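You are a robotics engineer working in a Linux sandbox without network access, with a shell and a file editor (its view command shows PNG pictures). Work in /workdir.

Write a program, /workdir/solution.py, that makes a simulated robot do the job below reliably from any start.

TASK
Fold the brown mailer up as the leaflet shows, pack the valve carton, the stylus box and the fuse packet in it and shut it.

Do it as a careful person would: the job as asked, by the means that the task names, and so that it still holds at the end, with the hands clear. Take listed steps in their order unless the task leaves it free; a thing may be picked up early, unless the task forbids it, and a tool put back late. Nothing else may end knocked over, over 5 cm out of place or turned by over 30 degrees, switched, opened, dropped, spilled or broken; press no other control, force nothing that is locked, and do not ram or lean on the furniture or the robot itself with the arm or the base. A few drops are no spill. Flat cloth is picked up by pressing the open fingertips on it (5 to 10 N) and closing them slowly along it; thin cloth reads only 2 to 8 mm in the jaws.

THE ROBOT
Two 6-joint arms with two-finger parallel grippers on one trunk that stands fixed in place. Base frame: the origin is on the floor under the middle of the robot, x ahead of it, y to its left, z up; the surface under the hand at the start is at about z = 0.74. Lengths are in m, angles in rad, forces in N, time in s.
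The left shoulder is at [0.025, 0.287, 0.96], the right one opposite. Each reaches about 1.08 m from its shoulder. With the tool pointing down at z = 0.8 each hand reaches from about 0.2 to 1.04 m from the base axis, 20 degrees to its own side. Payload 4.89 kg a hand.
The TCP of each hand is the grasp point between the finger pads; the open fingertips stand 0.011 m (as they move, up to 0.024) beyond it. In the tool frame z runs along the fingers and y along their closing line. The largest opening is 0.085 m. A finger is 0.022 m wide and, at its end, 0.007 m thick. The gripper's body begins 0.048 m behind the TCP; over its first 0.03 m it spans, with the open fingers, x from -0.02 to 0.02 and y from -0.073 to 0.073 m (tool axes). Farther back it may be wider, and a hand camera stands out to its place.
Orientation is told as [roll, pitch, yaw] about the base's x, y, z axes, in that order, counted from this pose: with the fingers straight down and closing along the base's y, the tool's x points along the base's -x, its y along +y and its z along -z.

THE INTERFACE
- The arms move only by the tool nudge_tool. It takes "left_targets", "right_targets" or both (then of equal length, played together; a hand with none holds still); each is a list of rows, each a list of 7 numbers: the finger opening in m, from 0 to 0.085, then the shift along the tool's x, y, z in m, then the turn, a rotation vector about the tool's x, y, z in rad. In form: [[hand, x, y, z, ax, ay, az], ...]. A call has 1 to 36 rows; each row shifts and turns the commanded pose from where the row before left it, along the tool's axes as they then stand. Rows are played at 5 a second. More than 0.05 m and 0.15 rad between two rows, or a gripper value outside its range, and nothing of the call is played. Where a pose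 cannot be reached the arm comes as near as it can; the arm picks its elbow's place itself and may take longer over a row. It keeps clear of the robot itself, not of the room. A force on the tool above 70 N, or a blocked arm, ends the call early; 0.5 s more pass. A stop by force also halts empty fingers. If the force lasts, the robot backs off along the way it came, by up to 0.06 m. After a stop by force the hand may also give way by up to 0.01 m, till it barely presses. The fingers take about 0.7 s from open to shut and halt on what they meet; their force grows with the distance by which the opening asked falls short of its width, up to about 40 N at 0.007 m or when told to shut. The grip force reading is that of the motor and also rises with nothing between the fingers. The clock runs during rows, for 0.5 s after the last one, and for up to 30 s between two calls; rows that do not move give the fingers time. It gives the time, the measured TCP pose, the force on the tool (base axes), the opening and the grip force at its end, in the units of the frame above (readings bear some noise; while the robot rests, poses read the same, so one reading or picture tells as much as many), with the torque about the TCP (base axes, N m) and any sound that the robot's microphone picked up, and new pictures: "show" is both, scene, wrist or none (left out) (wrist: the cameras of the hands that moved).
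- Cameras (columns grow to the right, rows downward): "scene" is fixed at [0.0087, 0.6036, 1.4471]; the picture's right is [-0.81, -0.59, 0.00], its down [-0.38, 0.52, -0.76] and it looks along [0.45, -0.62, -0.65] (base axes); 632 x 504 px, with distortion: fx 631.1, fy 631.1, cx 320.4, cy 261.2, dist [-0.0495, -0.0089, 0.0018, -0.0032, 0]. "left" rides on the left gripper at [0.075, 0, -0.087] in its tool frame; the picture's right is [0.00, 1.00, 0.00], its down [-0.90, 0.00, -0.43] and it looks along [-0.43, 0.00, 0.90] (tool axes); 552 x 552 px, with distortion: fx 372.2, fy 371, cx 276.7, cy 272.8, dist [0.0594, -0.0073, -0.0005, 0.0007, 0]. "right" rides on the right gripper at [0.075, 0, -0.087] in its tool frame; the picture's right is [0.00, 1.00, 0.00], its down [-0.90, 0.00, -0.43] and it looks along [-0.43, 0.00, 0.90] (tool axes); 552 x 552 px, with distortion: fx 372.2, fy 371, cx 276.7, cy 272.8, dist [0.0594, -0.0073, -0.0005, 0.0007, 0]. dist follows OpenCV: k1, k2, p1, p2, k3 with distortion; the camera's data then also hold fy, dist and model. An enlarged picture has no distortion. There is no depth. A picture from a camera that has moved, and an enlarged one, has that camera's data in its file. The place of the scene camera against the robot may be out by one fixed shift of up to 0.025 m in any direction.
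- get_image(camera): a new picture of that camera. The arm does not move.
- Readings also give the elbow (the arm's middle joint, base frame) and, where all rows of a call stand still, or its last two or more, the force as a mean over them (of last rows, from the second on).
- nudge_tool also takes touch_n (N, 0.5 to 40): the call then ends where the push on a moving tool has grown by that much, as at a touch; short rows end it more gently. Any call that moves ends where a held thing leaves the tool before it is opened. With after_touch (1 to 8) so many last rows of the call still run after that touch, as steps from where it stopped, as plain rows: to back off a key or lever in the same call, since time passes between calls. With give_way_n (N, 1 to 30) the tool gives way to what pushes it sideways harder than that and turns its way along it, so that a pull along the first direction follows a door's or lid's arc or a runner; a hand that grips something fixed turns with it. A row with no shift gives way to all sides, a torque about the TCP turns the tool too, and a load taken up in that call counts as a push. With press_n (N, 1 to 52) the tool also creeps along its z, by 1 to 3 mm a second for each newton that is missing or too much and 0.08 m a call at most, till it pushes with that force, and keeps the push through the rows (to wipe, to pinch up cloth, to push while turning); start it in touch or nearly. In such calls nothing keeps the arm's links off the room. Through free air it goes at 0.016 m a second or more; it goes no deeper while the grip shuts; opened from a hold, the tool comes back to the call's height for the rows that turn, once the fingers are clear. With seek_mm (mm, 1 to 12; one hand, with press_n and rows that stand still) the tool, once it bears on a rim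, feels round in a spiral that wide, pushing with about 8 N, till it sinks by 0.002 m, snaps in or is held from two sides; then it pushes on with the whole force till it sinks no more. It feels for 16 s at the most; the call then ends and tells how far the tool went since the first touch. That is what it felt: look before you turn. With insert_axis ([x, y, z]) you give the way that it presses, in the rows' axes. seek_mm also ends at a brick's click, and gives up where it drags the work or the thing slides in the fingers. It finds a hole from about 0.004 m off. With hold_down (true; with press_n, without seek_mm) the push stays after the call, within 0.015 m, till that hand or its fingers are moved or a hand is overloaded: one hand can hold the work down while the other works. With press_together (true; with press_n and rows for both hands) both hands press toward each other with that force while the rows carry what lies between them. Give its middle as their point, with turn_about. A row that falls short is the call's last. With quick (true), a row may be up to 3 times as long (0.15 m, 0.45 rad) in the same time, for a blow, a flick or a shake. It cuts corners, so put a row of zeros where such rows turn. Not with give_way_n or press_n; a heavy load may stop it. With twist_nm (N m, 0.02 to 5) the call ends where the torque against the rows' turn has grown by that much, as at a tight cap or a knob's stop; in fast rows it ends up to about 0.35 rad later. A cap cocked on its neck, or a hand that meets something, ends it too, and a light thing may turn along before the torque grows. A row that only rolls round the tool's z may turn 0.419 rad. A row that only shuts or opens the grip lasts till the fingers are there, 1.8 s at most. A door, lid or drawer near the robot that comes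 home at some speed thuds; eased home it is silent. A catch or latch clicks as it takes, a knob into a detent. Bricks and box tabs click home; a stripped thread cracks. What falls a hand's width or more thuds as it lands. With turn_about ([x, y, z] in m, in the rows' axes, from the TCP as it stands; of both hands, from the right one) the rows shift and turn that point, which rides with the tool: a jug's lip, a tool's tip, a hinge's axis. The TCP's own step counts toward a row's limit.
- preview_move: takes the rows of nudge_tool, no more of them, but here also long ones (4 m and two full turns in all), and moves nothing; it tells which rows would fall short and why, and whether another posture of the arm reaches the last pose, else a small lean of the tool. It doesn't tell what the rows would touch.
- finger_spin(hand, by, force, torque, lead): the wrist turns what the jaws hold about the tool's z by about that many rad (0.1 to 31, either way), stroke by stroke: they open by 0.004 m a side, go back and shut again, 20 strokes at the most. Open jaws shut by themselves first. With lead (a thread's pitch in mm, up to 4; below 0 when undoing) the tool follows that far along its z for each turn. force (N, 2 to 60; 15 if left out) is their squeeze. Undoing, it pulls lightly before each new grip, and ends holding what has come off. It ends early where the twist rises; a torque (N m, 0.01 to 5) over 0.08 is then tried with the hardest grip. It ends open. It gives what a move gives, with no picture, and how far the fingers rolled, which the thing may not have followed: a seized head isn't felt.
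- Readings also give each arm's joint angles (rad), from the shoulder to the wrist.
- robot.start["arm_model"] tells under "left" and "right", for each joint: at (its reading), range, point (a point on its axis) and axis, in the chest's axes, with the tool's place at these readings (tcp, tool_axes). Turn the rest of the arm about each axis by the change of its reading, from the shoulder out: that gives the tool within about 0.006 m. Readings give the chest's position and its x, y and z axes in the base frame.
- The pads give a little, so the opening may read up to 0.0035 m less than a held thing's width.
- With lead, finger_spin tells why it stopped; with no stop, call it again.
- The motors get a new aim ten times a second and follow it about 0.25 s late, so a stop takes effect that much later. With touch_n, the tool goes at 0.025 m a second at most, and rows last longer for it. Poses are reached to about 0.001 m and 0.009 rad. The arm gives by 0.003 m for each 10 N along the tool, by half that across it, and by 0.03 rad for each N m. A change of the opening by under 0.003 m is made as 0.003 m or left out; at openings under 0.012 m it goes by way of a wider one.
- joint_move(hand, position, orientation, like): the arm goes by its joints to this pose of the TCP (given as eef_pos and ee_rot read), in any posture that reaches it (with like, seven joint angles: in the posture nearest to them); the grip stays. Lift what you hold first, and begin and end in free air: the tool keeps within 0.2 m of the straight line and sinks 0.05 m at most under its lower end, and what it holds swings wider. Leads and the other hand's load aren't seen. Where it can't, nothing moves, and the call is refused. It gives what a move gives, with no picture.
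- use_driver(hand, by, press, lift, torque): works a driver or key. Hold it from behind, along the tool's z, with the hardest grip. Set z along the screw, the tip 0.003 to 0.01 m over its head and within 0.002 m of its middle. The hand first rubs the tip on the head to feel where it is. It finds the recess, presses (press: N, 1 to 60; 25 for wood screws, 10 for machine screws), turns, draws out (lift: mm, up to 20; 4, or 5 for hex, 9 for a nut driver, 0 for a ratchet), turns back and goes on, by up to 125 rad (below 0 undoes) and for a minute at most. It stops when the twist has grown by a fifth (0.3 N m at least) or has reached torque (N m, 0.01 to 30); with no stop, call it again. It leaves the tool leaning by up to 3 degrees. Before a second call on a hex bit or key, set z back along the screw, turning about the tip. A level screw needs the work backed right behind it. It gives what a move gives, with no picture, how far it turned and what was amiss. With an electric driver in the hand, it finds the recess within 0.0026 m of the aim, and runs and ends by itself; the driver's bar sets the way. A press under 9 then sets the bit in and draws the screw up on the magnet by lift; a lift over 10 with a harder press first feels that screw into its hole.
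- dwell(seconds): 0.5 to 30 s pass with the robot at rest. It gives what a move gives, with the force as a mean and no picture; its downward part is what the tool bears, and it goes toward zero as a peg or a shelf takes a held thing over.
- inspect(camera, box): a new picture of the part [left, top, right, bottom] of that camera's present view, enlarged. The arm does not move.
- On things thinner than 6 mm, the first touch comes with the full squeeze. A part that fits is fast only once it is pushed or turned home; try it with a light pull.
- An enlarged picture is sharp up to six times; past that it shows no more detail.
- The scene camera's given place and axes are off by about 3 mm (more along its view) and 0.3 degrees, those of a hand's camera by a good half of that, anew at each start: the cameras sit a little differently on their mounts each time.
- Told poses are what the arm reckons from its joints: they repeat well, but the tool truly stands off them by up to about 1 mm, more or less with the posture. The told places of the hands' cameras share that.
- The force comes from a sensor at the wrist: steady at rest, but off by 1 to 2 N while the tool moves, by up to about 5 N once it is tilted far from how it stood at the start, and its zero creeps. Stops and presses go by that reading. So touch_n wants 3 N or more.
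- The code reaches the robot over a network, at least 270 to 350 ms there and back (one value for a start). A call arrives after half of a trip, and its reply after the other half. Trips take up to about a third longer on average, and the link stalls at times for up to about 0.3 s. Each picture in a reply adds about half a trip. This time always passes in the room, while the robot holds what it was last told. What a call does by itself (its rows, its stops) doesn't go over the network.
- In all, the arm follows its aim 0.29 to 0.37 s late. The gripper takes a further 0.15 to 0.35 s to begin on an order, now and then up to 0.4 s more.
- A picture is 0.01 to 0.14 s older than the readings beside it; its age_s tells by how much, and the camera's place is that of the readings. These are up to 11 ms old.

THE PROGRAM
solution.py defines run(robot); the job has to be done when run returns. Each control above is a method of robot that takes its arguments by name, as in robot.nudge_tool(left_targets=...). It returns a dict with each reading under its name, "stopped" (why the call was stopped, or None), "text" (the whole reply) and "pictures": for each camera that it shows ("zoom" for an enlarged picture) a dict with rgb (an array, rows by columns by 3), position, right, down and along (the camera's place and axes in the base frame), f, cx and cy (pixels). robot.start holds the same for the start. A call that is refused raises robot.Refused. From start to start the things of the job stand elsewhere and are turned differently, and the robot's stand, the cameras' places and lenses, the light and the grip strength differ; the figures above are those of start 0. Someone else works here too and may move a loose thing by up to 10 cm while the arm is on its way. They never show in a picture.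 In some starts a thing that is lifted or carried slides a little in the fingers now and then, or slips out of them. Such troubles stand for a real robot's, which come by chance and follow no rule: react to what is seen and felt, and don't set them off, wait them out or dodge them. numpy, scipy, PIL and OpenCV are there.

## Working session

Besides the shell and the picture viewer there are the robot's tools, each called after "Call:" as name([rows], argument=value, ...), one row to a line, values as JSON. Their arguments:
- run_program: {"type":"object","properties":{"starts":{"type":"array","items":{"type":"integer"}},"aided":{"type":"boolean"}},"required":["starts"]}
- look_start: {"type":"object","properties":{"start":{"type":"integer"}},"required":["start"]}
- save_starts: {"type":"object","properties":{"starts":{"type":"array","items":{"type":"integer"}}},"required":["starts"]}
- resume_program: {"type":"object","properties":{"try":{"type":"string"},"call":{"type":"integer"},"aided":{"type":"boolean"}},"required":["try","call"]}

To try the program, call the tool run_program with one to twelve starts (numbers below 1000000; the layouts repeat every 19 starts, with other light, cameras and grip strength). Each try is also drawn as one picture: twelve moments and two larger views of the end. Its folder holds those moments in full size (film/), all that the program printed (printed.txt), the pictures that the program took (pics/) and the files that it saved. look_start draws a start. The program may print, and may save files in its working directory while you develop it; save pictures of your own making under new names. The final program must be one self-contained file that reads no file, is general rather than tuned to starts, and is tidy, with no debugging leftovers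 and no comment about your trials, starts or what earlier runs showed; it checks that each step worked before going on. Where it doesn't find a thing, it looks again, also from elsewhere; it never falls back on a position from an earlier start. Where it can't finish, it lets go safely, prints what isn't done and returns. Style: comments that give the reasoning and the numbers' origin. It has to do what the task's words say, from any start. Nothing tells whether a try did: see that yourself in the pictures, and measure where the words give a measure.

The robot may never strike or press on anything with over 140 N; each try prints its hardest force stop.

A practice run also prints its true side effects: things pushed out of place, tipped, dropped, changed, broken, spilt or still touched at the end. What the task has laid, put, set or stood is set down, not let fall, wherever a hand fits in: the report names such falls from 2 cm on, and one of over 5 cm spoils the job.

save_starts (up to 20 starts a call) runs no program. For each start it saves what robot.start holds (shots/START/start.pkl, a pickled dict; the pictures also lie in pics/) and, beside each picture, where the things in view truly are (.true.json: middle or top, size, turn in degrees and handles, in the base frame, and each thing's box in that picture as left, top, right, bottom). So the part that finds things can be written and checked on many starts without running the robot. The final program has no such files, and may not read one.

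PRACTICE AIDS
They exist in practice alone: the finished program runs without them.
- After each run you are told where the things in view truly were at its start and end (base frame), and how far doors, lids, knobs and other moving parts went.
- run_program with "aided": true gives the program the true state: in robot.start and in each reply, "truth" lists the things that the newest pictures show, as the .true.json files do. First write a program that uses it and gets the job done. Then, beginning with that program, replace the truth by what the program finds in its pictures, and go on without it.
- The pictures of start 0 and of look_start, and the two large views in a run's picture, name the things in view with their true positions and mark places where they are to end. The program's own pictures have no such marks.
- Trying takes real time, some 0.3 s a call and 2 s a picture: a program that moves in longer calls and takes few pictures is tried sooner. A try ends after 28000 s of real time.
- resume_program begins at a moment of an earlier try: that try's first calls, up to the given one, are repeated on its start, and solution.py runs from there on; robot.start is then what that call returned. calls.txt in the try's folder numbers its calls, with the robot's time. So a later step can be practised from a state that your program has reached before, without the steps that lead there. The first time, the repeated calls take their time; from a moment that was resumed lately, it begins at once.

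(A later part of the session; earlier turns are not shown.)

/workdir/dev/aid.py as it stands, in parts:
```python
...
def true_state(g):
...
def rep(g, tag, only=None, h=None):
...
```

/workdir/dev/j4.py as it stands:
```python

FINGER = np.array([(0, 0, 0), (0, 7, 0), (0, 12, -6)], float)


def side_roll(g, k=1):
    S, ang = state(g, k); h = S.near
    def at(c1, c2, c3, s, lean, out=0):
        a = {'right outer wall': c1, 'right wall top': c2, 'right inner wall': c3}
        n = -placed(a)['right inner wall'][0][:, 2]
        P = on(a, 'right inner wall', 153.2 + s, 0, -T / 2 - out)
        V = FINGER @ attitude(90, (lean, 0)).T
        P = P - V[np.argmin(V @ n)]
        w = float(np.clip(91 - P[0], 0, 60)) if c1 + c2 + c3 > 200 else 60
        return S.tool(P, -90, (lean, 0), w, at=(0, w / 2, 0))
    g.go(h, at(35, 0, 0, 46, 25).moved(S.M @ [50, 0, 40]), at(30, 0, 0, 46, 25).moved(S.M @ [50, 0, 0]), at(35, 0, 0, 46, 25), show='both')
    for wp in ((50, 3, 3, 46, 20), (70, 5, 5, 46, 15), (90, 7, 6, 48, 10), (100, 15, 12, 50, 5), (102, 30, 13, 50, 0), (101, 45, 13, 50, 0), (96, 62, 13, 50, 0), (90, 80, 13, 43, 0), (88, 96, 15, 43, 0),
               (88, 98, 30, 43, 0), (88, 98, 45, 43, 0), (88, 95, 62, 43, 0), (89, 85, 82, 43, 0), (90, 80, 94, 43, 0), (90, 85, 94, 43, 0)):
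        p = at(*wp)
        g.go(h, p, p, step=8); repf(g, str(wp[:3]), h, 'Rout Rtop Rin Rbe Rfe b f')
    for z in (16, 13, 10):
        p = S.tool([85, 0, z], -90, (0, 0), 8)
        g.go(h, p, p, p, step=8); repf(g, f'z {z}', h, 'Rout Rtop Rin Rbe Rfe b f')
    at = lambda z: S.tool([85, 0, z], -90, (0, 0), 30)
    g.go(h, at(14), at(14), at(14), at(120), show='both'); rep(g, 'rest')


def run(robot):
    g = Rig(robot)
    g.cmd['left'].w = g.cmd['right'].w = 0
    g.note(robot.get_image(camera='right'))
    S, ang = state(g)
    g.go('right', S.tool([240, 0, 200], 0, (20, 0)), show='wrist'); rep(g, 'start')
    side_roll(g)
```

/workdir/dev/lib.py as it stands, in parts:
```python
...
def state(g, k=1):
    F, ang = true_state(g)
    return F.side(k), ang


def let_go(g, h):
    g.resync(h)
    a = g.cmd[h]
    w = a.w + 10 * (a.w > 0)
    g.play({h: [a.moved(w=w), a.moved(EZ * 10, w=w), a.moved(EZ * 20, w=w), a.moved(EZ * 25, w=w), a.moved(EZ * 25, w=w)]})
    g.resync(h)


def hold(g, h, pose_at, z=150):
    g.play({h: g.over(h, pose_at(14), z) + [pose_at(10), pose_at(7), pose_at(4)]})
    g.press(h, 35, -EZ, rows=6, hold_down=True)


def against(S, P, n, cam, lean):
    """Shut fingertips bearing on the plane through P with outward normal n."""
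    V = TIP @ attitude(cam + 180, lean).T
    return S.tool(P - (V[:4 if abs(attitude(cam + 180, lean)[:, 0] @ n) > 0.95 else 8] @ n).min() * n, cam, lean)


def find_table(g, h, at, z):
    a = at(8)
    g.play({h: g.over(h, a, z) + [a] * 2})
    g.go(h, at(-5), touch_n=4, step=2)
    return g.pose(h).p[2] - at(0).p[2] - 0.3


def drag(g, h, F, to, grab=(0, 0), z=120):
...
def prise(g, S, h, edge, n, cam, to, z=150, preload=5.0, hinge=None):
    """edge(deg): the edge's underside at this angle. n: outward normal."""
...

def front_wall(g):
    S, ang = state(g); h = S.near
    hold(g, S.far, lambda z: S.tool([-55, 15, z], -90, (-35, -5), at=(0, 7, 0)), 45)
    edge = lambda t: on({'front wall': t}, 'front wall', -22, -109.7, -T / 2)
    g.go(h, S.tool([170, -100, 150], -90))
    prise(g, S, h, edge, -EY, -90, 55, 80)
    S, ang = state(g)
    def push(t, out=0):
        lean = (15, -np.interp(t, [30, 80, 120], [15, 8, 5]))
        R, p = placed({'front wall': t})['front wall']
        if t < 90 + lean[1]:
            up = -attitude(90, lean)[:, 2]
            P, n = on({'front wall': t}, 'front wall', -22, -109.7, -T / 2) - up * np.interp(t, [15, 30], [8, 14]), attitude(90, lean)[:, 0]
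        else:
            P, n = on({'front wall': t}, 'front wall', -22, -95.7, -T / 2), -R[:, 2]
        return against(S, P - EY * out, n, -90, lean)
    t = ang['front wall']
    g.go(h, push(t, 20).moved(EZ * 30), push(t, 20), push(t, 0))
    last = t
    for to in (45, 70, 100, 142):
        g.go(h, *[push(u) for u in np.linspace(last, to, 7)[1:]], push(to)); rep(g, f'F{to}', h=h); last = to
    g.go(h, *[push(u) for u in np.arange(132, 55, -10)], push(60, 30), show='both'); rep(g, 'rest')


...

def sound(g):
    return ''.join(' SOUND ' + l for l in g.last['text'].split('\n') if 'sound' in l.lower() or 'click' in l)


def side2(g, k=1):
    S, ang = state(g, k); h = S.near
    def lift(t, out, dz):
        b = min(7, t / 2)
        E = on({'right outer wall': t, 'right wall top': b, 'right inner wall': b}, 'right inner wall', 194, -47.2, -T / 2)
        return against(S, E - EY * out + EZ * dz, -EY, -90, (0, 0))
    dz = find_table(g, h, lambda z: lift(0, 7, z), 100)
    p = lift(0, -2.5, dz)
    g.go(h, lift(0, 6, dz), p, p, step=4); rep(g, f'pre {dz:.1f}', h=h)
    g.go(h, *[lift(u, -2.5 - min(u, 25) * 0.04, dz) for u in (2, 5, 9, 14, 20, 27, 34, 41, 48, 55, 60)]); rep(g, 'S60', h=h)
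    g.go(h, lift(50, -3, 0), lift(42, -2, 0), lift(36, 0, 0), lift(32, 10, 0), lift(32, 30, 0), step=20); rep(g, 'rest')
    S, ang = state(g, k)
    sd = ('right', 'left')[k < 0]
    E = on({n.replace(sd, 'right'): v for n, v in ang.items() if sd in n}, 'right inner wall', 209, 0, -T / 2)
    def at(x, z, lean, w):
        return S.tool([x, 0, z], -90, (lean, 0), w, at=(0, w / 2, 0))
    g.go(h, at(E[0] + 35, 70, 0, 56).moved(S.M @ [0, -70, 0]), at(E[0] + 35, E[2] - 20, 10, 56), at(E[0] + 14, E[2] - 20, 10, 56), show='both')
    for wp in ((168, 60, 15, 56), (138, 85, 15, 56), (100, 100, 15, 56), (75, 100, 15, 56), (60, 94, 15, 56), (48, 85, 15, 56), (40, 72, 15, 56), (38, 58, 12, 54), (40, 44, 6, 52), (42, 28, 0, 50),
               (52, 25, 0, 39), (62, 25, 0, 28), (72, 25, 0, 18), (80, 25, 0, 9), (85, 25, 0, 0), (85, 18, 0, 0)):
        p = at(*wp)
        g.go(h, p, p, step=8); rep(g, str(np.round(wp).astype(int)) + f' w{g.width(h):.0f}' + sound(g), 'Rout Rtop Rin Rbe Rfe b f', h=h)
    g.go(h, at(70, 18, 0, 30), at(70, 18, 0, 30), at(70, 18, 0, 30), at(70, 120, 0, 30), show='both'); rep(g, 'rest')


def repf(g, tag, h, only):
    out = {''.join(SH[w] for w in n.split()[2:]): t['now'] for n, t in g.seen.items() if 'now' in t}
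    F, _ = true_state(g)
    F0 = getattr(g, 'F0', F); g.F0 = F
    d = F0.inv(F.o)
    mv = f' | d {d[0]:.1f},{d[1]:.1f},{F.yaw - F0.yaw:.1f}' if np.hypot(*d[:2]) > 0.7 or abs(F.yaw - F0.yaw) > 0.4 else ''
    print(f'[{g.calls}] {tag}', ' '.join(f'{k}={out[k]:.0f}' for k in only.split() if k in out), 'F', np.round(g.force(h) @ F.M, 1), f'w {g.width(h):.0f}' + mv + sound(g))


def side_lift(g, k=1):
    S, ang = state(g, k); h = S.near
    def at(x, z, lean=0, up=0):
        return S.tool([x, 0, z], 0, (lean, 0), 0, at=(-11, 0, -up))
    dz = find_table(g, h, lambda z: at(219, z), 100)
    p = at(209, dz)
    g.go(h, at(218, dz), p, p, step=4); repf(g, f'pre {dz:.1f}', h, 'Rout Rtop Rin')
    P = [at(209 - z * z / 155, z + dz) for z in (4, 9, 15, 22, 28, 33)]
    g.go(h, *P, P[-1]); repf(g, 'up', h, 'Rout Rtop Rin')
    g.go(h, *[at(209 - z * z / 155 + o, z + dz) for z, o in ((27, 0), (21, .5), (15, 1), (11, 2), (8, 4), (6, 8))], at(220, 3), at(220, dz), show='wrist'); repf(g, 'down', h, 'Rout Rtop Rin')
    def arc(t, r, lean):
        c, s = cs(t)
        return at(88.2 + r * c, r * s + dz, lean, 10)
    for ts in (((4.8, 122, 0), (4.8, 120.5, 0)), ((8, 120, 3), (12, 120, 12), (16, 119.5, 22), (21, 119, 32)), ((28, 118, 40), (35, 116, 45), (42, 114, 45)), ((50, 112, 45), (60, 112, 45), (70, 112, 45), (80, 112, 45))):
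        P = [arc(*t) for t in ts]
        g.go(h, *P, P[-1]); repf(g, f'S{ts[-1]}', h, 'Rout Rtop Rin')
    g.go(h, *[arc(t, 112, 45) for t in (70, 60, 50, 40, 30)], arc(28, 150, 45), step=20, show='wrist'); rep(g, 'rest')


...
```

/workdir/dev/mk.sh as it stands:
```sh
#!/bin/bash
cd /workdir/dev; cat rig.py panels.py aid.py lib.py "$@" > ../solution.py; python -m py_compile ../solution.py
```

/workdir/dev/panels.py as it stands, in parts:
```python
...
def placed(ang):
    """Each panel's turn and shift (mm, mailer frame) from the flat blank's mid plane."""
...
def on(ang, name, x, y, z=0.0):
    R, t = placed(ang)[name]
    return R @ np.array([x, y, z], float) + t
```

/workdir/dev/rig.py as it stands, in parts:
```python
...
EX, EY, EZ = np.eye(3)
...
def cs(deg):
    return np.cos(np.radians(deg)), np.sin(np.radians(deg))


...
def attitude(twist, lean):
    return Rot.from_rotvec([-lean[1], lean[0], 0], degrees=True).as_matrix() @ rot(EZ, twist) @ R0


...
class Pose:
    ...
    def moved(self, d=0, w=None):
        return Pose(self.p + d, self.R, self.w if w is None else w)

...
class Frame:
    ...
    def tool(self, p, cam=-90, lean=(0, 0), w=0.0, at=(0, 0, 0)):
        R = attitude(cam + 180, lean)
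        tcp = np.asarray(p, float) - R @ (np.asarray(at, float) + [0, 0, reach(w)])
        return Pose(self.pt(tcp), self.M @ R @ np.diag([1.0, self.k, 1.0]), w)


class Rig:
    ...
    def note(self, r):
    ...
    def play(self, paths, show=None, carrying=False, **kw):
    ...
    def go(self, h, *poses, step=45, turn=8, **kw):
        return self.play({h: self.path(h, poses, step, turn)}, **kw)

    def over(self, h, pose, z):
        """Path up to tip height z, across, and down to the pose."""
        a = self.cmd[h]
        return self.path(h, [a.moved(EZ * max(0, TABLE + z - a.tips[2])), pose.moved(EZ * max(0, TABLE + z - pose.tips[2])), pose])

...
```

Call:
resume_program(try="032_start2", call=58, aided=true)

```text
start 2: the program ran to its end; ended at 206 s after 24 calls; force stops 0; side effects: spares box is still touched; picture: runs/034_start2/film.png
truly, at the start (base frame, m): brown mailer middle [0.479, -0.013, 0.741], turned -82.0 degrees; valve carton middle [0.555, 0.313, 0.752], turned 87.0 degrees; brown mailer inside top [0.483, -0.012, 0.743], turned -82.0 degrees; stylus box middle [0.491, -0.282, 0.749], turned 95.0 degrees; fuse packet middle [0.405, -0.304, 0.748], turned -67.0 degrees; brown mailer right inner wall middle [0.506, -0.192, 0.741], turned to -0.0 degrees (shut 90.0, open 0.0); brown mailer right wall top middle [0.502, -0.161, 0.741], turned to -0.0 degrees (shut 90.0, open 0.0); brown mailer right back ear middle [0.573, -0.107, 0.741], turned to 0.0 degrees (shut 90.0, open 0.0); brown mailer right lid wing middle [0.652, -0.086, 0.741], turned to 0.0 degrees (shut 90.0, open 0.0); brown mailer right outer wall middle [0.497, -0.129, 0.741], turned to -0.0 degrees (shut 90.0, open 0.0); brown mailer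 left inner wall middle [0.453, 0.167, 0.741], turned to -0.0 degrees (shut 90.0, open 0.0); brown mailer left wall top middle [0.457, 0.136, 0.741], turned to -0.0 degrees (shut 90.0, open 0.0); brown mailer left back ear middle [0.542, 0.105, 0.741], turned to 0.0 degrees (shut 90.0, open 0.0); brown mailer left outer wall middle [0.462, 0.104, 0.741], turned to -0.0 degrees (shut 90.0, open 0.0); brown mailer left lid wing middle [0.623, 0.108, 0.741], turned to 0.0 degrees (shut 90.0, open 0.0); brown mailer left front ear middle [0.385, 0.082, 0.741], turned to -0.0 degrees (shut 90.0, open 0.0)
truly, at the end (base frame, m): brown mailer middle [0.499, -0.004, 0.741], turned -84.0 degrees; valve carton middle [0.555, 0.313, 0.752], turned 87.0 degrees; brown mailer inside top [0.503, -0.003, 0.743], turned -84.0 degrees; stylus box middle [0.491, -0.282, 0.749], turned 95.0 degrees; fuse packet middle [0.405, -0.304, 0.748], turned -67.0 degrees; brown mailer left outer wall middle [0.488, 0.113, 0.742], turned to 0.3 degrees (shut 90.0, open 0.0); brown mailer left back ear middle [0.553, 0.109, 0.766], turned to -1.1 degrees (shut 90.0, open 0.0); brown mailer right inner wall middle [0.509, -0.098, 0.808], turned to 68.3 degrees (shut 90.0, open 0.0); brown mailer back wall middle [0.564, 0.003, 0.767], turned to 61.7 degrees (shut 90.0, open 0.0); brown mailer left front ear middle [0.424, 0.097, 0.766], turned to -0.8 degrees (shut 90.0, open 0.0); brown mailer left wall top middle [0.485, 0.145, 0.742], turned to -0.7 degrees (shut 90.0, open 0.0); brown mailer right wall top middle [0.511, -0.124, 0.793], turned to 32.0 degrees (shut 90.0, open 0.0); brown mailer front wall middle [0.435, -0.01, 0.767], turned to 61.9 degrees (shut 90.0, open 0.0); brown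 mailer right lid wing middle [0.611, -0.091, 0.837], turned to 1.2 degrees (shut 90.0, open 0.0); brown mailer right front ear middle [0.463, -0.095, 0.776], turned to 84.2 degrees (shut 90.0, open 0.0); brown mailer right back ear middle [0.553, -0.086, 0.776], turned to 83.9 degrees (shut 90.0, open 0.0)
truly, parts that move: brown mailer right inner wall turns from 90 (shut) to 0 (open) degrees: -0 at the start, -0 to 115.8 on the way, 68.3 at the end; brown mailer right wall top turns from 90 (shut) to 0 (open) degrees: -0 at the start, -0 to 63.7 on the way, 32 at the end; brown mailer right back ear turns from 90 (shut) to 0 (open) degrees: 0 at the start, 0 to 112.1 on the way, 83.9 at the end; brown mailer right lid wing turns from 90 (shut) to 0 (open) degrees: 0 at the start, 0 to 1.2 on the way, 1.2 at the end; brown mailer right outer wall turns from 90 (shut) to 0 (open) degrees: -0 at the start, -0 to 101.6 on the way, 89.6 at the end; brown mailer left inner wall turns from 90 (shut) to 0 (open) degrees: -0 at the start, -0 to 0.6 on the way, 0.6 at the end; brown mailer left wall top turns from 90 (shut) to 0 (open) degrees: -0 at the start, -0.7 to -0 on the way, -0.7 at the end; brown mailer left back ear turns from 90 (shut) to 0 (open) degrees: 0 at the start, -1.1 to 0 on the way, -1.1 at the end
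[2] start: Rbe=84 Rfe=84 b=58 f=62
[4] (50, 3, 3) Rout=53 Rtop=2 Rin=2 b=58 f=62 F [-0.8  0.1 -1.2] w 60
[5] (70, 5, 5) Rout=72 Rtop=4 Rin=3 Rbe=84 Rfe=84 b=58 f=62 F [-0.2 -0.1 -1. ] w 60
[6] (90, 7, 6) Rout=90 Rtop=6 Rin=6 Rbe=90 Rfe=90 b=58 f=62 F [ 0.4  0.3 -0.3] w 60
[7] (100, 15, 12) Rout=101 Rtop=14 Rin=12 Rbe=109 Rfe=112 b=58 f=62 F [ 1.5 -0.4  0.1] w 60
[8] (102, 30, 13) Rout=102 Rtop=28 Rin=14 Rbe=112 Rfe=116 b=58 f=61 F [1.9 0.4 1.2] w 60
[9] (101, 45, 13) Rout=101 Rtop=44 Rin=14 Rbe=111 Rfe=114 b=57 f=60 F [ 0.5 -0.3  1.8] w 60
[10] (96, 62, 13) Rout=99 Rtop=57 Rin=13 Rbe=109 Rfe=110 b=57 f=60 F [-0.5 -0.2  2.1] w 60
[11] (90, 80, 13) Rout=95 Rtop=64 Rin=26 Rbe=105 Rfe=104 b=57 f=60 F [-1.6 -0.   3. ] w 60
[12] (88, 96, 15) Rout=96 Rtop=43 Rin=66 Rbe=103 Rfe=102 b=57 f=60 F [-1.7 -0.7  4.3] w 60
[13] (88, 98, 30) Rout=89 Rtop=48 Rin=82 Rbe=91 Rfe=90 b=57 f=60 F [0.2 0.6 1.1] w 43
(resume)
[15] (88, 98, 45) Rout=90 Rtop=44 Rin=99 Rbe=92 Rfe=91 b=58 f=60 F [ 2.8 -1.2  5.3] w 34
[16] (88, 95, 62) Rout=89 Rtop=43 Rin=109 Rbe=90 Rfe=90 b=59 f=60 F [-1.5 -0.2  6.6] w 29
(resume)
[18] (89, 85, 82) Rout=90 Rtop=46 Rin=114 Rbe=90 Rfe=90 b=60 f=60 F [-5.2 -1.2  5.9] w 24
[19] (90, 80, 94) Rout=90 Rtop=48 Rin=115 Rbe=90 Rfe=90 b=60 f=61 F [-9.1 -0.5  3.7] w 21
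[20] (90, 85, 94) Rout=90 Rtop=49 Rin=116 Rbe=90 Rfe=90 b=61 f=61 F [-11.8   0.8   5.3] w 19
[21] z 16 Rout=90 Rtop=50 Rin=116 Rbe=89 Rfe=89 b=61 f=61 F [-8.5 -2.1  8.4] w 19
[22] z 13 Rout=90 Rtop=51 Rin=115 Rbe=89 Rfe=89 b=61 f=61 F [-7.2 -4.1 15.7] w 18
SHORT right 10 23 []
[23] z 10 Rout=90 Rtop=52 Rin=115 Rbe=89 Rfe=89 b=62 f=62 F [-7.  -2.8 22.3] w 18
[24] rest: Rbe=84 Rfe=84 Rin=68 Rtop=32 b=62 f=62
```

```bash
cd /workdir/dev; python - <<'EOF'
s=open('j4.py').read()
a=s.index('    def at(c1'); b=s.index('    for z in (16')
s=s[:a]+'''    def at(c1, c2, c3, s, lean, xo=None):
        a = {'right outer wall': c1, 'right wall top': c2, 'right inner wall': c3}
        n = -placed(a)['right inner wall'][0][:, 2]
        P = on(a, 'right inner wall', 153.2 + s, 0, -T / 2)
        V = FINGER @ attitude(90, (lean, 0)).T
        P = P - V[np.argmin(V @ n)]
        w = 75 if xo is None else (xo - P[0]) / cs(lean)[0]
        return S.tool(P, -90, (lean, 0), w, at=(0, w / 2, 0))
    g.go(h, at(35, 0, 0, 46, 20).moved(S.M @ [50, 0, 40]), at(30, 0, 0, 46, 20).moved(S.M @ [50, 0, 0]), at(35, 0, 0, 46, 20), show='both')
    g.go(h, *[at(*wp) for wp in ((50, 3, 3, 46, 20), (70, 5, 5, 46, 15), (90, 7, 6, 48, 15), (100, 15, 12, 50, 15), (102, 30, 13, 50, 15))], step=8)
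    for wp in ((101, 48, 13, 50, 15, 100), (94, 55, 13, 50, 15, 96), (88, 60, 13, 48, 15, 92), (85, 68, 13, 44, 15, 91), (87, 76, 14, 40, 15, 90),
               (89, 78, 25, 38, 12, 90), (89, 78, 45, 38, 8, 90), (89, 78, 62, 39, 4, 90), (89, 78, 80, 40, 0, 90), (90, 78, 94, 41, 0, 90), (90, 78, 102, 41, 0, 90)):
        p = at(*wp)
        g.go(h, p, p, step=8); repf(g, str(wp[:3]), h, 'Rout Rtop Rin Rbe Rfe b f')
'''+s[b:].replace("(16, 13, 10)","(19, 16, 13)")
open('j4.py','w').write(s)
EOF
./mk.sh j4.py
```

```text
(no output)
```

Call:
resume_program(try="032_start2", call=58, aided=true)

```text
start 2: the program ran to its end; ended at 200 s after 19 calls; force stops 0; side effects: spares box is still touched; picture: runs/035_start2/film.png
truly, at the start (base frame, m): brown mailer middle [0.479, -0.013, 0.741], turned -82.0 degrees; valve carton middle [0.555, 0.313, 0.752], turned 87.0 degrees; brown mailer inside top [0.483, -0.012, 0.743], turned -82.0 degrees; stylus box middle [0.491, -0.282, 0.749], turned 95.0 degrees; fuse packet middle [0.405, -0.304, 0.748], turned -67.0 degrees; brown mailer right inner wall middle [0.506, -0.192, 0.741], turned to -0.0 degrees (shut 90.0, open 0.0); brown mailer right wall top middle [0.502, -0.161, 0.741], turned to -0.0 degrees (shut 90.0, open 0.0); brown mailer right back ear middle [0.573, -0.107, 0.741], turned to 0.0 degrees (shut 90.0, open 0.0); brown mailer right lid wing middle [0.652, -0.086, 0.741], turned to 0.0 degrees (shut 90.0, open 0.0); brown mailer right outer wall middle [0.497, -0.129, 0.741], turned to -0.0 degrees (shut 90.0, open 0.0); brown mailer left inner wall middle [0.453, 0.167, 0.741], turned to -0.0 degrees (shut 90.0, open 0.0); brown mailer left wall top middle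 [0.457, 0.136, 0.741], turned to -0.0 degrees (shut 90.0, open 0.0); brown mailer left back ear middle [0.542, 0.105, 0.741], turned to 0.0 degrees (shut 90.0, open 0.0); brown mailer left outer wall middle [0.462, 0.104, 0.741], turned to -0.0 degrees (shut 90.0, open 0.0); brown mailer left lid wing middle [0.623, 0.108, 0.741], turned to 0.0 degrees (shut 90.0, open 0.0); brown mailer left front ear middle [0.385, 0.082, 0.741], turned to -0.0 degrees (shut 90.0, open 0.0)
truly, at the end (base frame, m): brown mailer middle [0.499, -0.004, 0.741], turned -84.0 degrees; valve carton middle [0.555, 0.313, 0.752], turned 87.0 degrees; brown mailer inside top [0.503, -0.003, 0.743], turned -84.0 degrees; stylus box middle [0.491, -0.282, 0.749], turned 95.0 degrees; fuse packet middle [0.405, -0.304, 0.748], turned -67.0 degrees; brown mailer left outer wall middle [0.488, 0.113, 0.742], turned to 0.2 degrees (shut 90.0, open 0.0); brown mailer left back ear middle [0.554, 0.109, 0.765], turned to -1.1 degrees (shut 90.0, open 0.0); brown mailer right inner wall middle [0.509, -0.098, 0.806], turned to 71.8 degrees (shut 90.0, open 0.0); brown mailer back wall middle [0.565, 0.003, 0.767], turned to 61.4 degrees (shut 90.0, open 0.0); brown mailer left front ear middle [0.424, 0.097, 0.766], turned to -0.8 degrees (shut 90.0, open 0.0); brown mailer left wall top middle [0.485, 0.145, 0.742], turned to -0.7 degrees (shut 90.0, open 0.0); brown mailer right wall top middle [0.511, -0.124, 0.793], turned to 31.3 degrees (shut 90.0, open 0.0); brown mailer front wall middle [0.435, -0.01, 0.767], turned to 61.5 degrees (shut 90.0, open 0.0); brown mailer right lid wing middle [0.611, -0.091, 0.837], turned to 1.2 degrees (shut 90.0, open 0.0); brown mailer right front ear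 middle [0.463, -0.095, 0.776], turned to 84.2 degrees (shut 90.0, open 0.0); brown mailer right back ear middle [0.553, -0.086, 0.776], turned to 83.9 degrees (shut 90.0, open 0.0)
truly, parts that move: brown mailer right inner wall turns from 90 (shut) to 0 (open) degrees: -0 at the start, -0 to 122.4 on the way, 71.8 at the end; brown mailer right wall top turns from 90 (shut) to 0 (open) degrees: -0 at the start, -0 to 62.8 on the way, 31.3 at the end; brown mailer right back ear turns from 90 (shut) to 0 (open) degrees: 0 at the start, 0 to 113.3 on the way, 83.9 at the end; brown mailer right lid wing turns from 90 (shut) to 0 (open) degrees: 0 at the start, 0 to 1.2 on the way, 1.2 at the end; brown mailer right outer wall turns from 90 (shut) to 0 (open) degrees: -0 at the start, -0 to 102.1 on the way, 90.2 at the end; brown mailer left inner wall turns from 90 (shut) to 0 (open) degrees: -0 at the start, -0 to 0.6 on the way, 0.6 at the end; brown mailer left wall top turns from 90 (shut) to 0 (open) degrees: -0 at the start, -0.7 to -0 on the way, -0.7 at the end; brown mailer left back ear turns from 90 (shut) to 0 (open) degrees: 0 at the start, -1.1 to 0 on the way, -1.1 at the end
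[2] start: Rbe=84 Rfe=84 b=58 f=62
[5] (101, 48, 13) Rout=102 Rtop=46 Rin=13 Rbe=113 Rfe=117 b=57 f=60 F [0.2 0.4 1.2] w 72
[6] (94, 55, 13) Rout=99 Rtop=48 Rin=12 Rbe=108 Rfe=109 b=57 f=60 F [-1.1 -0.1  1.3] w 60
[7] (88, 60, 13) Rout=97 Rtop=48 Rin=11 Rbe=105 Rfe=106 b=57 f=60 F [-0.9 -0.5  0.9] w 48
[8] (85, 68, 13) Rout=98 Rtop=51 Rin=12 Rbe=106 Rfe=106 b=57 f=60 F [-1.2 -0.3  1.5] w 48
[9] (87, 76, 14) Rout=96 Rtop=63 Rin=15 Rbe=105 Rfe=105 b=57 f=60 F [-1.6  0.9  3. ] w 48
[10] (89, 78, 25) Rout=96 Rtop=59 Rin=35 Rbe=105 Rfe=106 b=57 f=60 F [-1.7  1.4  4. ] w 48
[11] (89, 78, 45) Rout=96 Rtop=37 Rin=82 Rbe=100 Rfe=101 b=57 f=60 F [-1.1  0.4  5.5] w 41
[12] (89, 78, 62) Rout=90 Rtop=44 Rin=94 Rbe=91 Rfe=90 b=57 f=60 F [-0.3 -0.8  4.4] w 34
[13] (89, 78, 80) Rout=89 Rtop=41 Rin=108 Rbe=89 Rfe=89 b=58 f=60 F [-1.3  0.1  7.4] w 29
[14] (90, 78, 94) Rout=90 Rtop=42 Rin=116 Rbe=90 Rfe=89 b=59 f=60 F [-9.4  0.   9.5] w 23
[15] (90, 78, 102) Rout=90 Rtop=44 Rin=117 Rbe=90 Rfe=89 b=59 f=60 F [-13.   -0.4   9.1] w 21
[16] z 19 Rout=90 Rtop=46 Rin=117 Rbe=90 Rfe=89 b=60 f=61 F [-14.2  -0.7   9.9] w 20
[17] z 16 Rout=90 Rtop=46 Rin=122 Rbe=90 Rfe=90 b=61 f=61 F [-6.1 -4.6 15.6] w 16
SHORT right 9 18 []
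[18] z 13 Rout=90 Rtop=48 Rin=122 Rbe=90 Rfe=90 b=61 f=61 F [-3.5 -5.6 21.2] w 15
[19] rest: Rbe=84 Rfe=84 Rin=72 Rtop=31 b=61 f=62
```

```bash
cd /workdir/dev; cat i3.py; cat > j5.py <<'EOF'

def run(robot):
    g = Rig(robot)
    g.note(robot.get_image(camera='right'))
    S, ang = state(g)
    g.go('right', S.tool([170, 20, 200], -90, (20, -20)), show='both'); rep(g, 'start')
    S, ang = state(g)
    h, ky, name = 'right', 1, 'back wall'
    def at(t, out=0):
        R, _ = placed({name: t})[name]
        lean = (np.interp(t, [120, 160], [48, 35]), ky * np.interp(t, [50, 80, 110], [38, 18, 0]))
        return against(S, on({name: t}, name, 58, ky * 98, -T / 2 - out), -R[:, 2], -90, lean)
    t = ang[name]
    a = at(t, 10)
    g.play({h: g.over(h, a.moved(S.M @ [110, 0, 20]), 100)})
    g.go(h, a, step=25)
    for to, wait in ((143, 0), (143, 0), (143, 25), (156, 0), (162, 0), (168, 0), (174, 0)):
        g.go(h, *[at(u) for u in np.arange(65, to, 7)], at(to), at(to), at(to)); repf(g, f'peak {to}', h, 'b Rbe Lbe')
        if wait: g.note(robot.dwell(seconds=wait))
        g.go(h, *[at(u) for u in np.arange(to, 55, -8)], at(55), at(55), show='wrist'); repf(g, 'rest', h, 'b Rbe Lbe')
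EOF
./mk.sh j5.py
```

```text
def run(robot):
    g = Rig(robot)
    g.note(robot.get_image(camera='right'))
    S, ang = state(g)
    ang['back wall'] = 65
    g.cmd['left'].w = 50
    g.go('right', S.tool([190, 110, 130], -90, (30, 10)), show='both'); rep(g, 'start')
    crease_wall(g, S, ang, 'back', (120, 140, 150, 156, 162, 168))
```

Call:
resume_program(try="025_start2", call=14, aided=true)

```text
start 2: the program ran to its end; ended at 140 s after 19 calls; force stops 0; side effects: spares box left inner is still touched; picture: runs/036_start2/film.png
truly, at the start (base frame, m): brown mailer middle [0.479, -0.013, 0.741], turned -82.0 degrees; valve carton middle [0.555, 0.313, 0.752], turned 87.0 degrees; brown mailer inside top [0.483, -0.012, 0.743], turned -82.0 degrees; stylus box middle [0.491, -0.282, 0.749], turned 95.0 degrees; fuse packet middle [0.405, -0.304, 0.748], turned -67.0 degrees; brown mailer right inner wall middle [0.506, -0.192, 0.741], turned to -0.0 degrees (shut 90.0, open 0.0); brown mailer right wall top middle [0.502, -0.161, 0.741], turned to -0.0 degrees (shut 90.0, open 0.0); brown mailer right back ear middle [0.573, -0.107, 0.741], turned to 0.0 degrees (shut 90.0, open 0.0); brown mailer right lid wing middle [0.652, -0.086, 0.741], turned to 0.0 degrees (shut 90.0, open 0.0); brown mailer right outer wall middle [0.497, -0.129, 0.741], turned to -0.0 degrees (shut 90.0, open 0.0); brown mailer left inner wall middle [0.453, 0.167, 0.741], turned to -0.0 degrees (shut 90.0, open 0.0); brown mailer left wall top middle [0.457, 0.136, 0.741], turned to -0.0 degrees (shut 90.0, open 0.0); brown mailer left back ear middle [0.542, 0.105, 0.741], turned to 0.0 degrees (shut 90.0, open 0.0); brown mailer left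 outer wall middle [0.462, 0.104, 0.741], turned to -0.0 degrees (shut 90.0, open 0.0); brown mailer left lid wing middle [0.623, 0.108, 0.741], turned to 0.0 degrees (shut 90.0, open 0.0); brown mailer left front ear middle [0.385, 0.082, 0.741], turned to -0.0 degrees (shut 90.0, open 0.0)
truly, at the end (base frame, m): brown mailer middle [0.475, -0.014, 0.742], turned -83.0 degrees; valve carton middle [0.555, 0.313, 0.752], turned 87.0 degrees; brown mailer inside top [0.479, -0.013, 0.743], turned -83.0 degrees; stylus box middle [0.491, -0.282, 0.749], turned 95.0 degrees; fuse packet middle [0.405, -0.304, 0.748], turned -67.0 degrees; brown mailer left inner wall middle [0.452, 0.166, 0.741], turned to 1.1 degrees (shut 90.0, open 0.0); brown mailer left wall top middle [0.456, 0.135, 0.741], turned to -1.0 degrees (shut 90.0, open 0.0); brown mailer left outer wall middle [0.46, 0.103, 0.742], turned to -0.0 degrees (shut 90.0, open 0.0); brown mailer right back ear middle [0.547, -0.112, 0.769], turned to -17.5 degrees (shut 90.0, open 0.0); brown mailer left back ear middle [0.52, 0.099, 0.769], turned to -17.5 degrees (shut 90.0, open 0.0); brown mailer back wall middle [0.527, -0.007, 0.771], turned to 88.6 degrees (shut 90.0, open 0.0); brown mailer right lid wing middle [0.54, -0.105, 0.85], turned to 1.3 degrees (shut 90.0, open 0.0); brown mailer left front ear middle [0.383, 0.083, 0.742], turned to 0.3 degrees (shut 90.0, open 0.0); brown mailer lid middle [0.528, -0.007, 0.849], turned to 0.1 degrees (shut 90.0, open 0.0); brown mailer left lid wing middle [0.516, 0.09, 0.85], turned to 0.0 degrees (shut 90.0, open 0.0); brown mailer right outer wall middle [0.49, -0.131, 0.742], turned to 0.5 degrees (shut 90.0, open 0.0)
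truly, parts that move: brown mailer right inner wall turns from 90 (shut) to 0 (open) degrees: -0 at the start, -0 to -0 on the way, -0 at the end; brown mailer right wall top turns from 90 (shut) to 0 (open) degrees: -0 at the start, -0.1 to -0 on the way, -0.1 at the end; brown mailer right back ear turns from 90 (shut) to 0 (open) degrees: 0 at the start, -29.2 to 0 on the way, -17.5 at the end; brown mailer right lid wing turns from 90 (shut) to 0 (open) degrees: 0 at the start, 0 to 1.5 on the way, 1.3 at the end; brown mailer right outer wall turns from 90 (shut) to 0 (open) degrees: -0 at the start, -0 to 0.6 on the way, 0.5 at the end; brown mailer left inner wall turns from 90 (shut) to 0 (open) degrees: -0 at the start, -0 to 1.3 on the way, 1.1 at the end; brown mailer left wall top turns from 90 (shut) to 0 (open) degrees: -0 at the start, -1.1 to -0 on the way, -1 at the end; brown mailer left back ear turns from 90 (shut) to 0 (open) degrees: 0 at the start, -29.2 to 0 on the way, -17.5 at the end
[2] start: b=68
[5] peak 143 b=138 Rbe=-4 Lbe=-4 F [-1.8  5.2  3.7] w 0 | d -0.0,-0.9,-0.4
[6] rest b=75 Rbe=-1 Lbe=-1 F [-0.6  1.8 -1.4] w 0
[7] peak 143 b=138 Rbe=-4 Lbe=-4 F [-3.4  5.7  2.6] w 0
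[8] rest b=77 Rbe=-1 Lbe=-1 F [-0.5  1.8 -1.3] w 0
[9] peak 143 b=138 Rbe=-4 Lbe=-4 F [-1.   6.5  1.7] w 0
[11] rest b=81 Rbe=-1 Lbe=-1 F [-1.   1.7 -1.6] w 0
[12] peak 156 b=143 Rbe=-12 Lbe=-12 F [-3.3 11.3 13.9] w 0 | d 0.2,-1.1,-0.4
[13] rest b=83 Rbe=-4 Lbe=-4 F [-0.9  2.  -1.2] w 0
SHORT right 10 14 []
[14] peak 162 b=145 Rbe=-16 Lbe=-16 F [-5.8 14.5 21.2] w 0 | d 0.2,-0.9,-0.3
[15] rest b=84 Rbe=-8 Lbe=-8 F [-1.2  2.3 -1.6] w 0
SHORT right 13 16 []
[16] peak 168 b=148 Rbe=-23 Lbe=-23 F [-5.6 15.3 29.5] w 0
[17] rest b=86 Rbe=-11 Lbe=-11 F [-0.8  2.1 -1.3] w 0
SHORT right 16 18 []
[18] peak 174 b=151 Rbe=-29 Lbe=-29 F [-5.5 15.4 38.2] w 0
[19] rest b=89 Rbe=-18 Lbe=-18 F [-0.9  1.9 -1.9] w 0
```

```bash
cd /workdir/dev
python - <<'EOF'
s=open('lib.py').read()
keep=s[:s.index('def front_wall')]
tail=s[s.index('def sound'):s.index('def side2')]+s[s.index('def repf'):s.index('def side_lift')]
open('lib_old.py','w').write(s)
open('lib.py','w').write(keep+tail+'''FINGER = np.array([(0, 0, 0), (0, 7, 0), (0, 12, -6)], float)


def wait(g, s):
    while s > 0:
        g.note(g.robot.dwell(seconds=min(s, 30))); s -= 30


def hold_panel(g, S):
    hold(g, S.far, lambda z: S.tool([-172, 0, z], 180, (-15, 0), 50, at=(11, 0, 0)), 100)


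def hold_floor(g, S):
    hold(g, S.far, lambda z: S.tool([-25, -3, z], 180, (-27, -8), at=(11, 0, 0)), 110)


def wall_push(S, end, t, out=0):
    ky = 1 if end == 'back' else -1
    name = end + ' wall'
    R, _ = placed({name: t})[name]
    lean = (np.interp(t, [120, 160], [48, 35]), ky * np.interp(t, [50, 80, 110], [38, 18, 0]))
    return against(S, on({name: t}, name, 58, ky * 98, -T / 2 - out), -R[:, 2], -90, lean)


def crease_back(g, S, t0, peak, secs):
    h = S.near
    at = lambda t, out=0: wall_push(S, 'back', t, out)
    a = at(t0, 10)
    g.play({h: g.over(h, a.moved(S.M @ [110, 0, 20]), 100)})
    g.go(h, a, step=25)
    g.go(h, *[at(u) for u in np.arange(t0, peak, 7)], at(peak), at(peak)); repf(g, f'peak {peak}', h, 'b Rbe Lbe')
    wait(g, secs)
    g.go(h, *[at(u) for u in np.arange(peak, 65, -6)], at(65), at(65).moved(S.M @ [110, 0, 20]), show='both'); rep(g, 'rest')


def front_push(S, t, out=0):
    lean = (15, -np.interp(t, [30, 80, 120], [15, 8, 5]))
    R, p = placed({'front wall': t})['front wall']
    if t < 90 + lean[1]:
        up = -attitude(90, lean)[:, 2]
        P, n = on({'front wall': t}, 'front wall', -22, -109.7, -T / 2) - up * np.interp(t, [15, 30], [8, 14]), attitude(90, lean)[:, 0]
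    else:
        P, n = on({'front wall': t}, 'front wall', -22, -97.7, -T / 2), -R[:, 2]
    return against(S, P - EY * out, n, -90, lean)


def front_wall(g, peak=152, secs=30):
    S, ang = state(g); h = S.near
    hold(g, S.far, lambda z: S.tool([-55, 15, z], -90, (-35, -5), at=(0, 7, 0)), 100)
    edge = lambda t: on({'front wall': t}, 'front wall', -22, -109.7, -T / 2)
    g.play({h: g.over(h, S.tool([170, -100, 150], -90), 150)})
    prise(g, S, h, edge, -EY, -90, 55, 80)
    S, ang = state(g)
    push = lambda t, out=0: front_push(S, t, out)
    t = 22
    g.go(h, push(t, 20).moved(EZ * 30), push(t, 20), push(t, 0))
    g.go(h, *[push(u) for u in np.arange(t, peak, 6)], push(peak), push(peak)); repf(g, f'F{peak}', h, 'f Rfe Lfe')
    wait(g, secs)
    g.go(h, *[push(u) for u in np.arange(peak, 70, -7)], push(70, 30), push(70, 30).moved(EZ * 60), show='both'); rep(g, 'rest')


def ear(g, S, end, tilt=84, peak=165, secs=10):
    h = S.near
    name, wall = f'right {end} ear', f'{end} wall'
    ky = 1 if end == 'back' else -1
    knots = [0, 25, 50, 90, 110, 166]
    cam, lx, ly = {'back': ([0, -30, -60, -60, -90, -90], [38, 35, 30, 30, 20, 20], [15, 10, 0, -5, -12, -15]),
                   'front': ([-90, -75, -60, -60, -90, -90], [40, 35, 30, 30, 35, 30], [-15, -12, 0, 0, 0, 5])}[end]
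    def at(phi):
        a = {wall: tilt, name: phi}
        R, _ = placed(a)[name]
        f = lambda v: np.interp(phi, knots, v)
        return against(S, on(a, name, 85 + 34, ky * (51.5 + 15), -T / 2), -R[:, 2], f(cam), (f(lx), f(ly)))
    a = at(-25)
    g.play({h: g.over(h, a.moved(S.M @ [40, 0, 10]), 100) + [a.moved(S.M @ [20, 0, 3]), a]})
    last = -25
    for to in (50, 100, peak):
        g.go(h, *[at(u) for u in np.linspace(last, to, 9)[1:]], at(to)); repf(g, f'{end}{to}', h, 'b f Rbe Rfe Lbe Lfe Rw Lw'); last = to
    wait(g, secs)
    g.go(h, *[at(u) for u in np.linspace(peak, 75, 9)[1:]], at(75).moved(S.M @ [35, 0, 0]), show='wrist'); rep(g, 'rest')


def side_lift(g, S):
    h = S.near; sd = 'RL'[S.k < 0]; only = f'{sd}out {sd}top {sd}in'
    def at(x, z, lean=0, up=0):
        return S.tool([x, 0, z], 0, (lean, 0), 0, at=(-11, 0, -up))
    dz = find_table(g, h, lambda z: at(219, z), 100)
    p = at(209, dz)
    g.go(h, at(218, dz), p, p, step=4); repf(g, f'pre {dz:.1f}', h, only)
    P = [at(209 - z * z / 155, z + dz) for z in (4, 9, 15, 22, 28, 33)]
    g.go(h, *P, P[-1]); repf(g, 'up', h, only)
    g.go(h, *[at(209 - z * z / 155 + o, z + dz) for z, o in ((27, 0), (21, .5), (15, 1), (11, 2), (8, 4), (6, 8))], at(220, 3), at(220, dz), show='wrist'); repf(g, 'down', h, only)
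    def arc(t, r, lean):
        c, s = cs(t)
        return at(88.2 + r * c, r * s + dz, lean, 10)
    P = [arc(*t) for t in ((4.8, 122, 0), (4.8, 120.5, 0), (8, 120, 3), (12, 120, 12), (16, 119.5, 22), (21, 119, 32), (28, 118, 40), (35, 116, 45), (42, 114, 45), (50, 112, 45), (60, 112, 45), (70, 112, 45), (80, 112, 45))]
    g.go(h, *P, P[-1]); repf(g, 'top', h, only)
    g.go(h, *[arc(t, 112, 45) for t in (70, 60, 50, 40, 30)], arc(28, 150, 45), step=20, show='wrist'); rep(g, 'rest')


def side_roll(g, S):
    h = S.near; sd = 'RL'[S.k < 0]; only = f'{sd}out {sd}top {sd}in {sd}be {sd}fe b f'
    def at(c1, c2, c3, s, lean, xo=None):
        a = {'right outer wall': c1, 'right wall top': c2, 'right inner wall': c3}
        n = -placed(a)['right inner wall'][0][:, 2]
        P = on(a, 'right inner wall', 153.2 + s, 0, -T / 2)
        V = FINGER @ attitude(90, (lean, 0)).T
        P = P - V[np.argmin(V @ n)]
        w = 60 if xo is None else (xo - P[0]) / cs(lean)[0]
        return S.tool(P, -90, (lean, -8), w, at=(0, w / 2, 0))
    g.go(h, at(35, 0, 0, 46, 20).moved(S.M @ [50, 0, 40]), at(30, 0, 0, 46, 20).moved(S.M @ [50, 0, 0]), at(35, 0, 0, 46, 20), show='both')
    g.go(h, *[at(*wp) for wp in ((50, 3, 3, 46, 20), (70, 5, 5, 46, 15), (90, 7, 6, 48, 10), (94, 15, 12, 50, 5), (94, 35, 13, 50, 0))], step=8)
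    for wp in ((93, 60, 13, 50, 0), (91, 80, 13, 46, 0), (90, 96, 14, 42, 0),
               (90, 98, 30, 42, 0, 91), (90, 98, 45, 42, 0, 91), (90, 95, 62, 42, 0, 91), (90, 86, 82, 42, 0, 90.5), (90, 82, 94, 42, 0, 90), (90, 86, 96, 42, 0, 89.5)):
        p = at(*wp)
        g.go(h, p, p, step=8); repf(g, str(wp[:3]), h, only)
    for z in (17, 14):
        p = S.tool([85, 0, z], -90, (0, -8), 7)
        g.go(h, p, p, p, step=8); repf(g, f'z {z}', h, only)
    at = lambda z: S.tool([85, 0, z], -90, (0, -8), 30)
    g.go(h, at(14), at(14), at(14), at(120), show='both'); rep(g, 'rest')


def right_walls(g, S):
    h = S.near
    at = lambda t, out=0: wall_push(S, 'back', t, out)
    g.play({h: g.over(h, at(70, 10).moved(S.M @ [110, 0, 20]), 100)})
    g.go(h, at(70, 10), at(80), at(88), at(96), at(96), step=25); repf(g, 'back', h, 'b f')
    g.go(h, at(90), at(84), at(78), at(72), at(70, 10).moved(S.M @ [110, 0, 20]), step=25)
    at = lambda t, out=0: front_push(S, t, out).moved(S.M @ [75, 0, 0])
    g.play({h: g.over(h, at(70, 10), 100)})
    g.go(h, at(80), at(88), at(96), at(96)); repf(g, 'front', h, 'b f')
    g.go(h, at(88), at(80), at(70, 10), at(70, 10).moved(EZ * 70), show='both'); rep(g, 'rest')
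''')
open('k1.py','w').write('''
def run(robot):
    g = Rig(robot)
    g.note(robot.get_image(camera='right'))
    S, ang = state(g)
    g.go('right', S.tool([170, 20, 200], -90, (20, -20)), show='both'); rep(g, 'start')
    let_go(g, 'left')
    F, _ = true_state(g)
    drag(g, 'left', F, Frame(500, 0, -90), (0, -10), 80); F, _ = true_state(g); print('dragged', np.round(F.o), round(F.yaw, 1))
    S, ang = state(g)
    hold_panel(g, S)
    crease_back(g, S, 60, 157, 60)
    let_go(g, 'left')
    front_wall(g, 154, 60)
    for end in ('back', 'front'):
        S, ang = state(g)
        ear(g, S, end)
''')
EOF
./mk.sh k1.py
```

```text
(no output)
```

Call:
resume_program(try="025_start2", call=14, aided=true)

```text
start 2: the program ran to its end; ended at 301 s after 41 calls; force stops 0; side effects: spares box is still touched; picture: runs/037_start2/film.png
truly, at the start (base frame, m): brown mailer middle [0.479, -0.013, 0.741], turned -82.0 degrees; valve carton middle [0.555, 0.313, 0.752], turned 87.0 degrees; brown mailer inside top [0.483, -0.012, 0.743], turned -82.0 degrees; stylus box middle [0.491, -0.282, 0.749], turned 95.0 degrees; fuse packet middle [0.405, -0.304, 0.748], turned -67.0 degrees; brown mailer right inner wall middle [0.506, -0.192, 0.741], turned to -0.0 degrees (shut 90.0, open 0.0); brown mailer right wall top middle [0.502, -0.161, 0.741], turned to -0.0 degrees (shut 90.0, open 0.0); brown mailer right back ear middle [0.573, -0.107, 0.741], turned to 0.0 degrees (shut 90.0, open 0.0); brown mailer right lid wing middle [0.652, -0.086, 0.741], turned to 0.0 degrees (shut 90.0, open 0.0); brown mailer right outer wall middle [0.497, -0.129, 0.741], turned to -0.0 degrees (shut 90.0, open 0.0); brown mailer left inner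 wall middle [0.453, 0.167, 0.741], turned to -0.0 degrees (shut 90.0, open 0.0); brown mailer left wall top middle [0.457, 0.136, 0.741], turned to -0.0 degrees (shut 90.0, open 0.0); brown mailer left back ear middle [0.542, 0.105, 0.741], turned to 0.0 degrees (shut 90.0, open 0.0); brown mailer left outer wall middle [0.462, 0.104, 0.741], turned to -0.0 degrees (shut 90.0, open 0.0); brown mailer left lid wing middle [0.623, 0.108, 0.741], turned to 0.0 degrees (shut 90.0, open 0.0); brown mailer left front ear middle [0.385, 0.082, 0.741], turned to -0.0 degrees (shut 90.0, open 0.0)
truly, at the end (base frame, m): brown mailer middle [0.497, -0.003, 0.741], turned -87.0 degrees; valve carton middle [0.555, 0.313, 0.752], turned 87.0 degrees; fuse packet middle [0.405, -0.304, 0.748], turned -67.0 degrees; brown mailer right wall top middle [0.504, -0.153, 0.742], turned to 0.1 degrees (shut 90.0, open 0.0); brown mailer right inner wall middle [0.506, -0.184, 0.742], turned to 0.1 degrees (shut 90.0, open 0.0); brown mailer right outer wall middle [0.503, -0.121, 0.742], turned to 0.0 degrees (shut 90.0, open 0.0); brown mailer left outer wall middle [0.491, 0.114, 0.742], turned to 0.3 degrees (shut 90.0, open 0.0); brown mailer left back ear middle [0.555, 0.106, 0.767], turned to -15.3 degrees (shut 90.0, open 0.0); brown mailer right front ear middle [0.468, -0.087, 0.772], turned to 97.1 degrees (shut 90.0, open 0.0); brown mailer back wall middle [0.554, 0.0, 0.77], turned to 78.6 degrees (shut 90.0, open 0.0); brown mailer left front ear middle [0.428, 0.099, 0.767], turned to -21.5 degrees (shut 90.0, open 0.0); brown mailer left wall top middle [0.49, 0.147, 0.742], turned to -0.4 degrees (shut 90.0, open 0.0); brown mailer front wall middle [0.441, -0.006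, 0.77], turned to 81.3 degrees (shut 90.0, open 0.0); brown mailer right back ear middle [0.536, -0.084, 0.773], turned to 96.9 degrees (shut 90.0, open 0.0); brown mailer left lid wing middle [0.565, 0.098, 0.848], turned to -0.7 degrees (shut 90.0, open 0.0); brown mailer lid middle [0.57, 0.0, 0.847], turned to 0.4 degrees (shut 90.0, open 0.0)
truly, parts that move: brown mailer right inner wall turns from 90 (shut) to 0 (open) degrees: -0 at the start, -0 to 0.1 on the way, 0.1 at the end; brown mailer right wall top turns from 90 (shut) to 0 (open) degrees: -0 at the start, -0.1 to 0.1 on the way, 0.1 at the end; brown mailer right back ear turns from 90 (shut) to 0 (open) degrees: 0 at the start, -31.2 to 162 on the way, 96.9 at the end; brown mailer right lid wing turns from 90 (shut) to 0 (open) degrees: 0 at the start, -1.4 to 1.5 on the way, -1.4 at the end; brown mailer right outer wall turns from 90 (shut) to 0 (open) degrees: -0 at the start, -0 to 0.6 on the way, 0 at the end; brown mailer left inner wall turns from 90 (shut) to 0 (open) degrees: -0 at the start, -0 to 1.3 on the way, 0.4 at the end; brown mailer left wall top turns from 90 (shut) to 0 (open) degrees: -0 at the start, -1.1 to -0 on the way, -0.4 at the end; brown mailer left back ear turns from 90 (shut) to 0 (open) degrees: 0 at the start, -31.2 to 0 on the way, -15.3 at the end
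[2] start: b=68
SHORT left 13 3 []
dragged [497.  -4. 740.] -85.7
SHORT right 9 12 []
[12] peak 157 b=143 Rbe=-10 Lbe=-10 F [-3.8  9.6 17.6] w 0 | d -5.2,15.2,-5.7
[15] rest: Lbe=-16 Rbe=-16
SHORT left 13 16 []
[23] prise dz -0.1 F 13.4 [ 0.  -7.2  3.3]: Lbe=-16 Rbe=-16 b=85 f=55 | d -1.1,1.9,-1.0
[24] rest: Lbe=-16 Rbe=-16 b=85 f=24
[26] F154 f=148 Rfe=-28 Lfe=-28 F [ -0.7 -13.1   8.3] w 0
[29] rest: Lbe=-15 Lfe=-22 Rbe=-15 Rfe=-22 b=85 f=90 | d -0.1,1.1,0.3
[31] back50 b=84 f=90 Rbe=48 Rfe=-22 Lbe=-15 Lfe=-22 F [-1.7  1.6 -1.4] w 0
[32] back100 b=84 f=90 Rbe=97 Rfe=-22 Lbe=-15 Lfe=-22 F [-0.8  0.6 -0.2] w 0
[33] back165 b=79 f=90 Rbe=162 Rfe=-22 Lbe=-15 Lfe=-22 F [-1.5 -0.9  0.3] w 0
[35] rest: Lbe=-15 Lfe=-22 Rbe=97 Rfe=-22 b=79 f=90
[37] front50 b=79 f=90 Rbe=97 Rfe=44 Lbe=-15 Lfe=-22 F [-0.9 -1.2 -1.4] w 0 | d -0.8,0.6,0.1
[38] front100 b=79 f=90 Rbe=97 Rfe=98 Lbe=-15 Lfe=-22 F [-0.7 -0.4 -0.3] w 0
[39] front165 b=79 f=81 Rbe=97 Rfe=162 Lbe=-15 Lfe=-22 F [-0.6  1.5 -0.7] w 0
[41] rest: Lbe=-15 Lfe=-22 Rbe=97 Rfe=97 b=79 f=81
```

```bash
cd /workdir/dev; tail -1 ../runs/037_start2/calls.txt; cat > k2.py <<'EOF'

def run(robot):
    g = Rig(robot)
    g.cmd['left'].w = g.cmd['right'].w = 0
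    g.note(robot.get_image(camera='right'))
    S, ang = state(g)
    let_go(g, 'left')
    g.play({'left': g.over('left', S.tool([-200, -20, 200], -90, (-20, -10)), 200), 'right': g.over('right', S.tool([200, -20, 200], -90, (20, -10)), 200)}, show='both')
    S, ang = state(g, -1)
    hold_floor(g, S); rep(g, 'held')
    for end in ('back', 'front'):
        S, ang = state(g, -1)
        ear(g, S, end, 82, 160, 0)
    right_walls(g, S)
    S, ang = state(g, -1)
    side_lift(g, S)
    S, ang = state(g, -1)
    side_roll(g, S)
EOF
./mk.sh k2.py
```

```text
55 300.6 s nudge_tool
```

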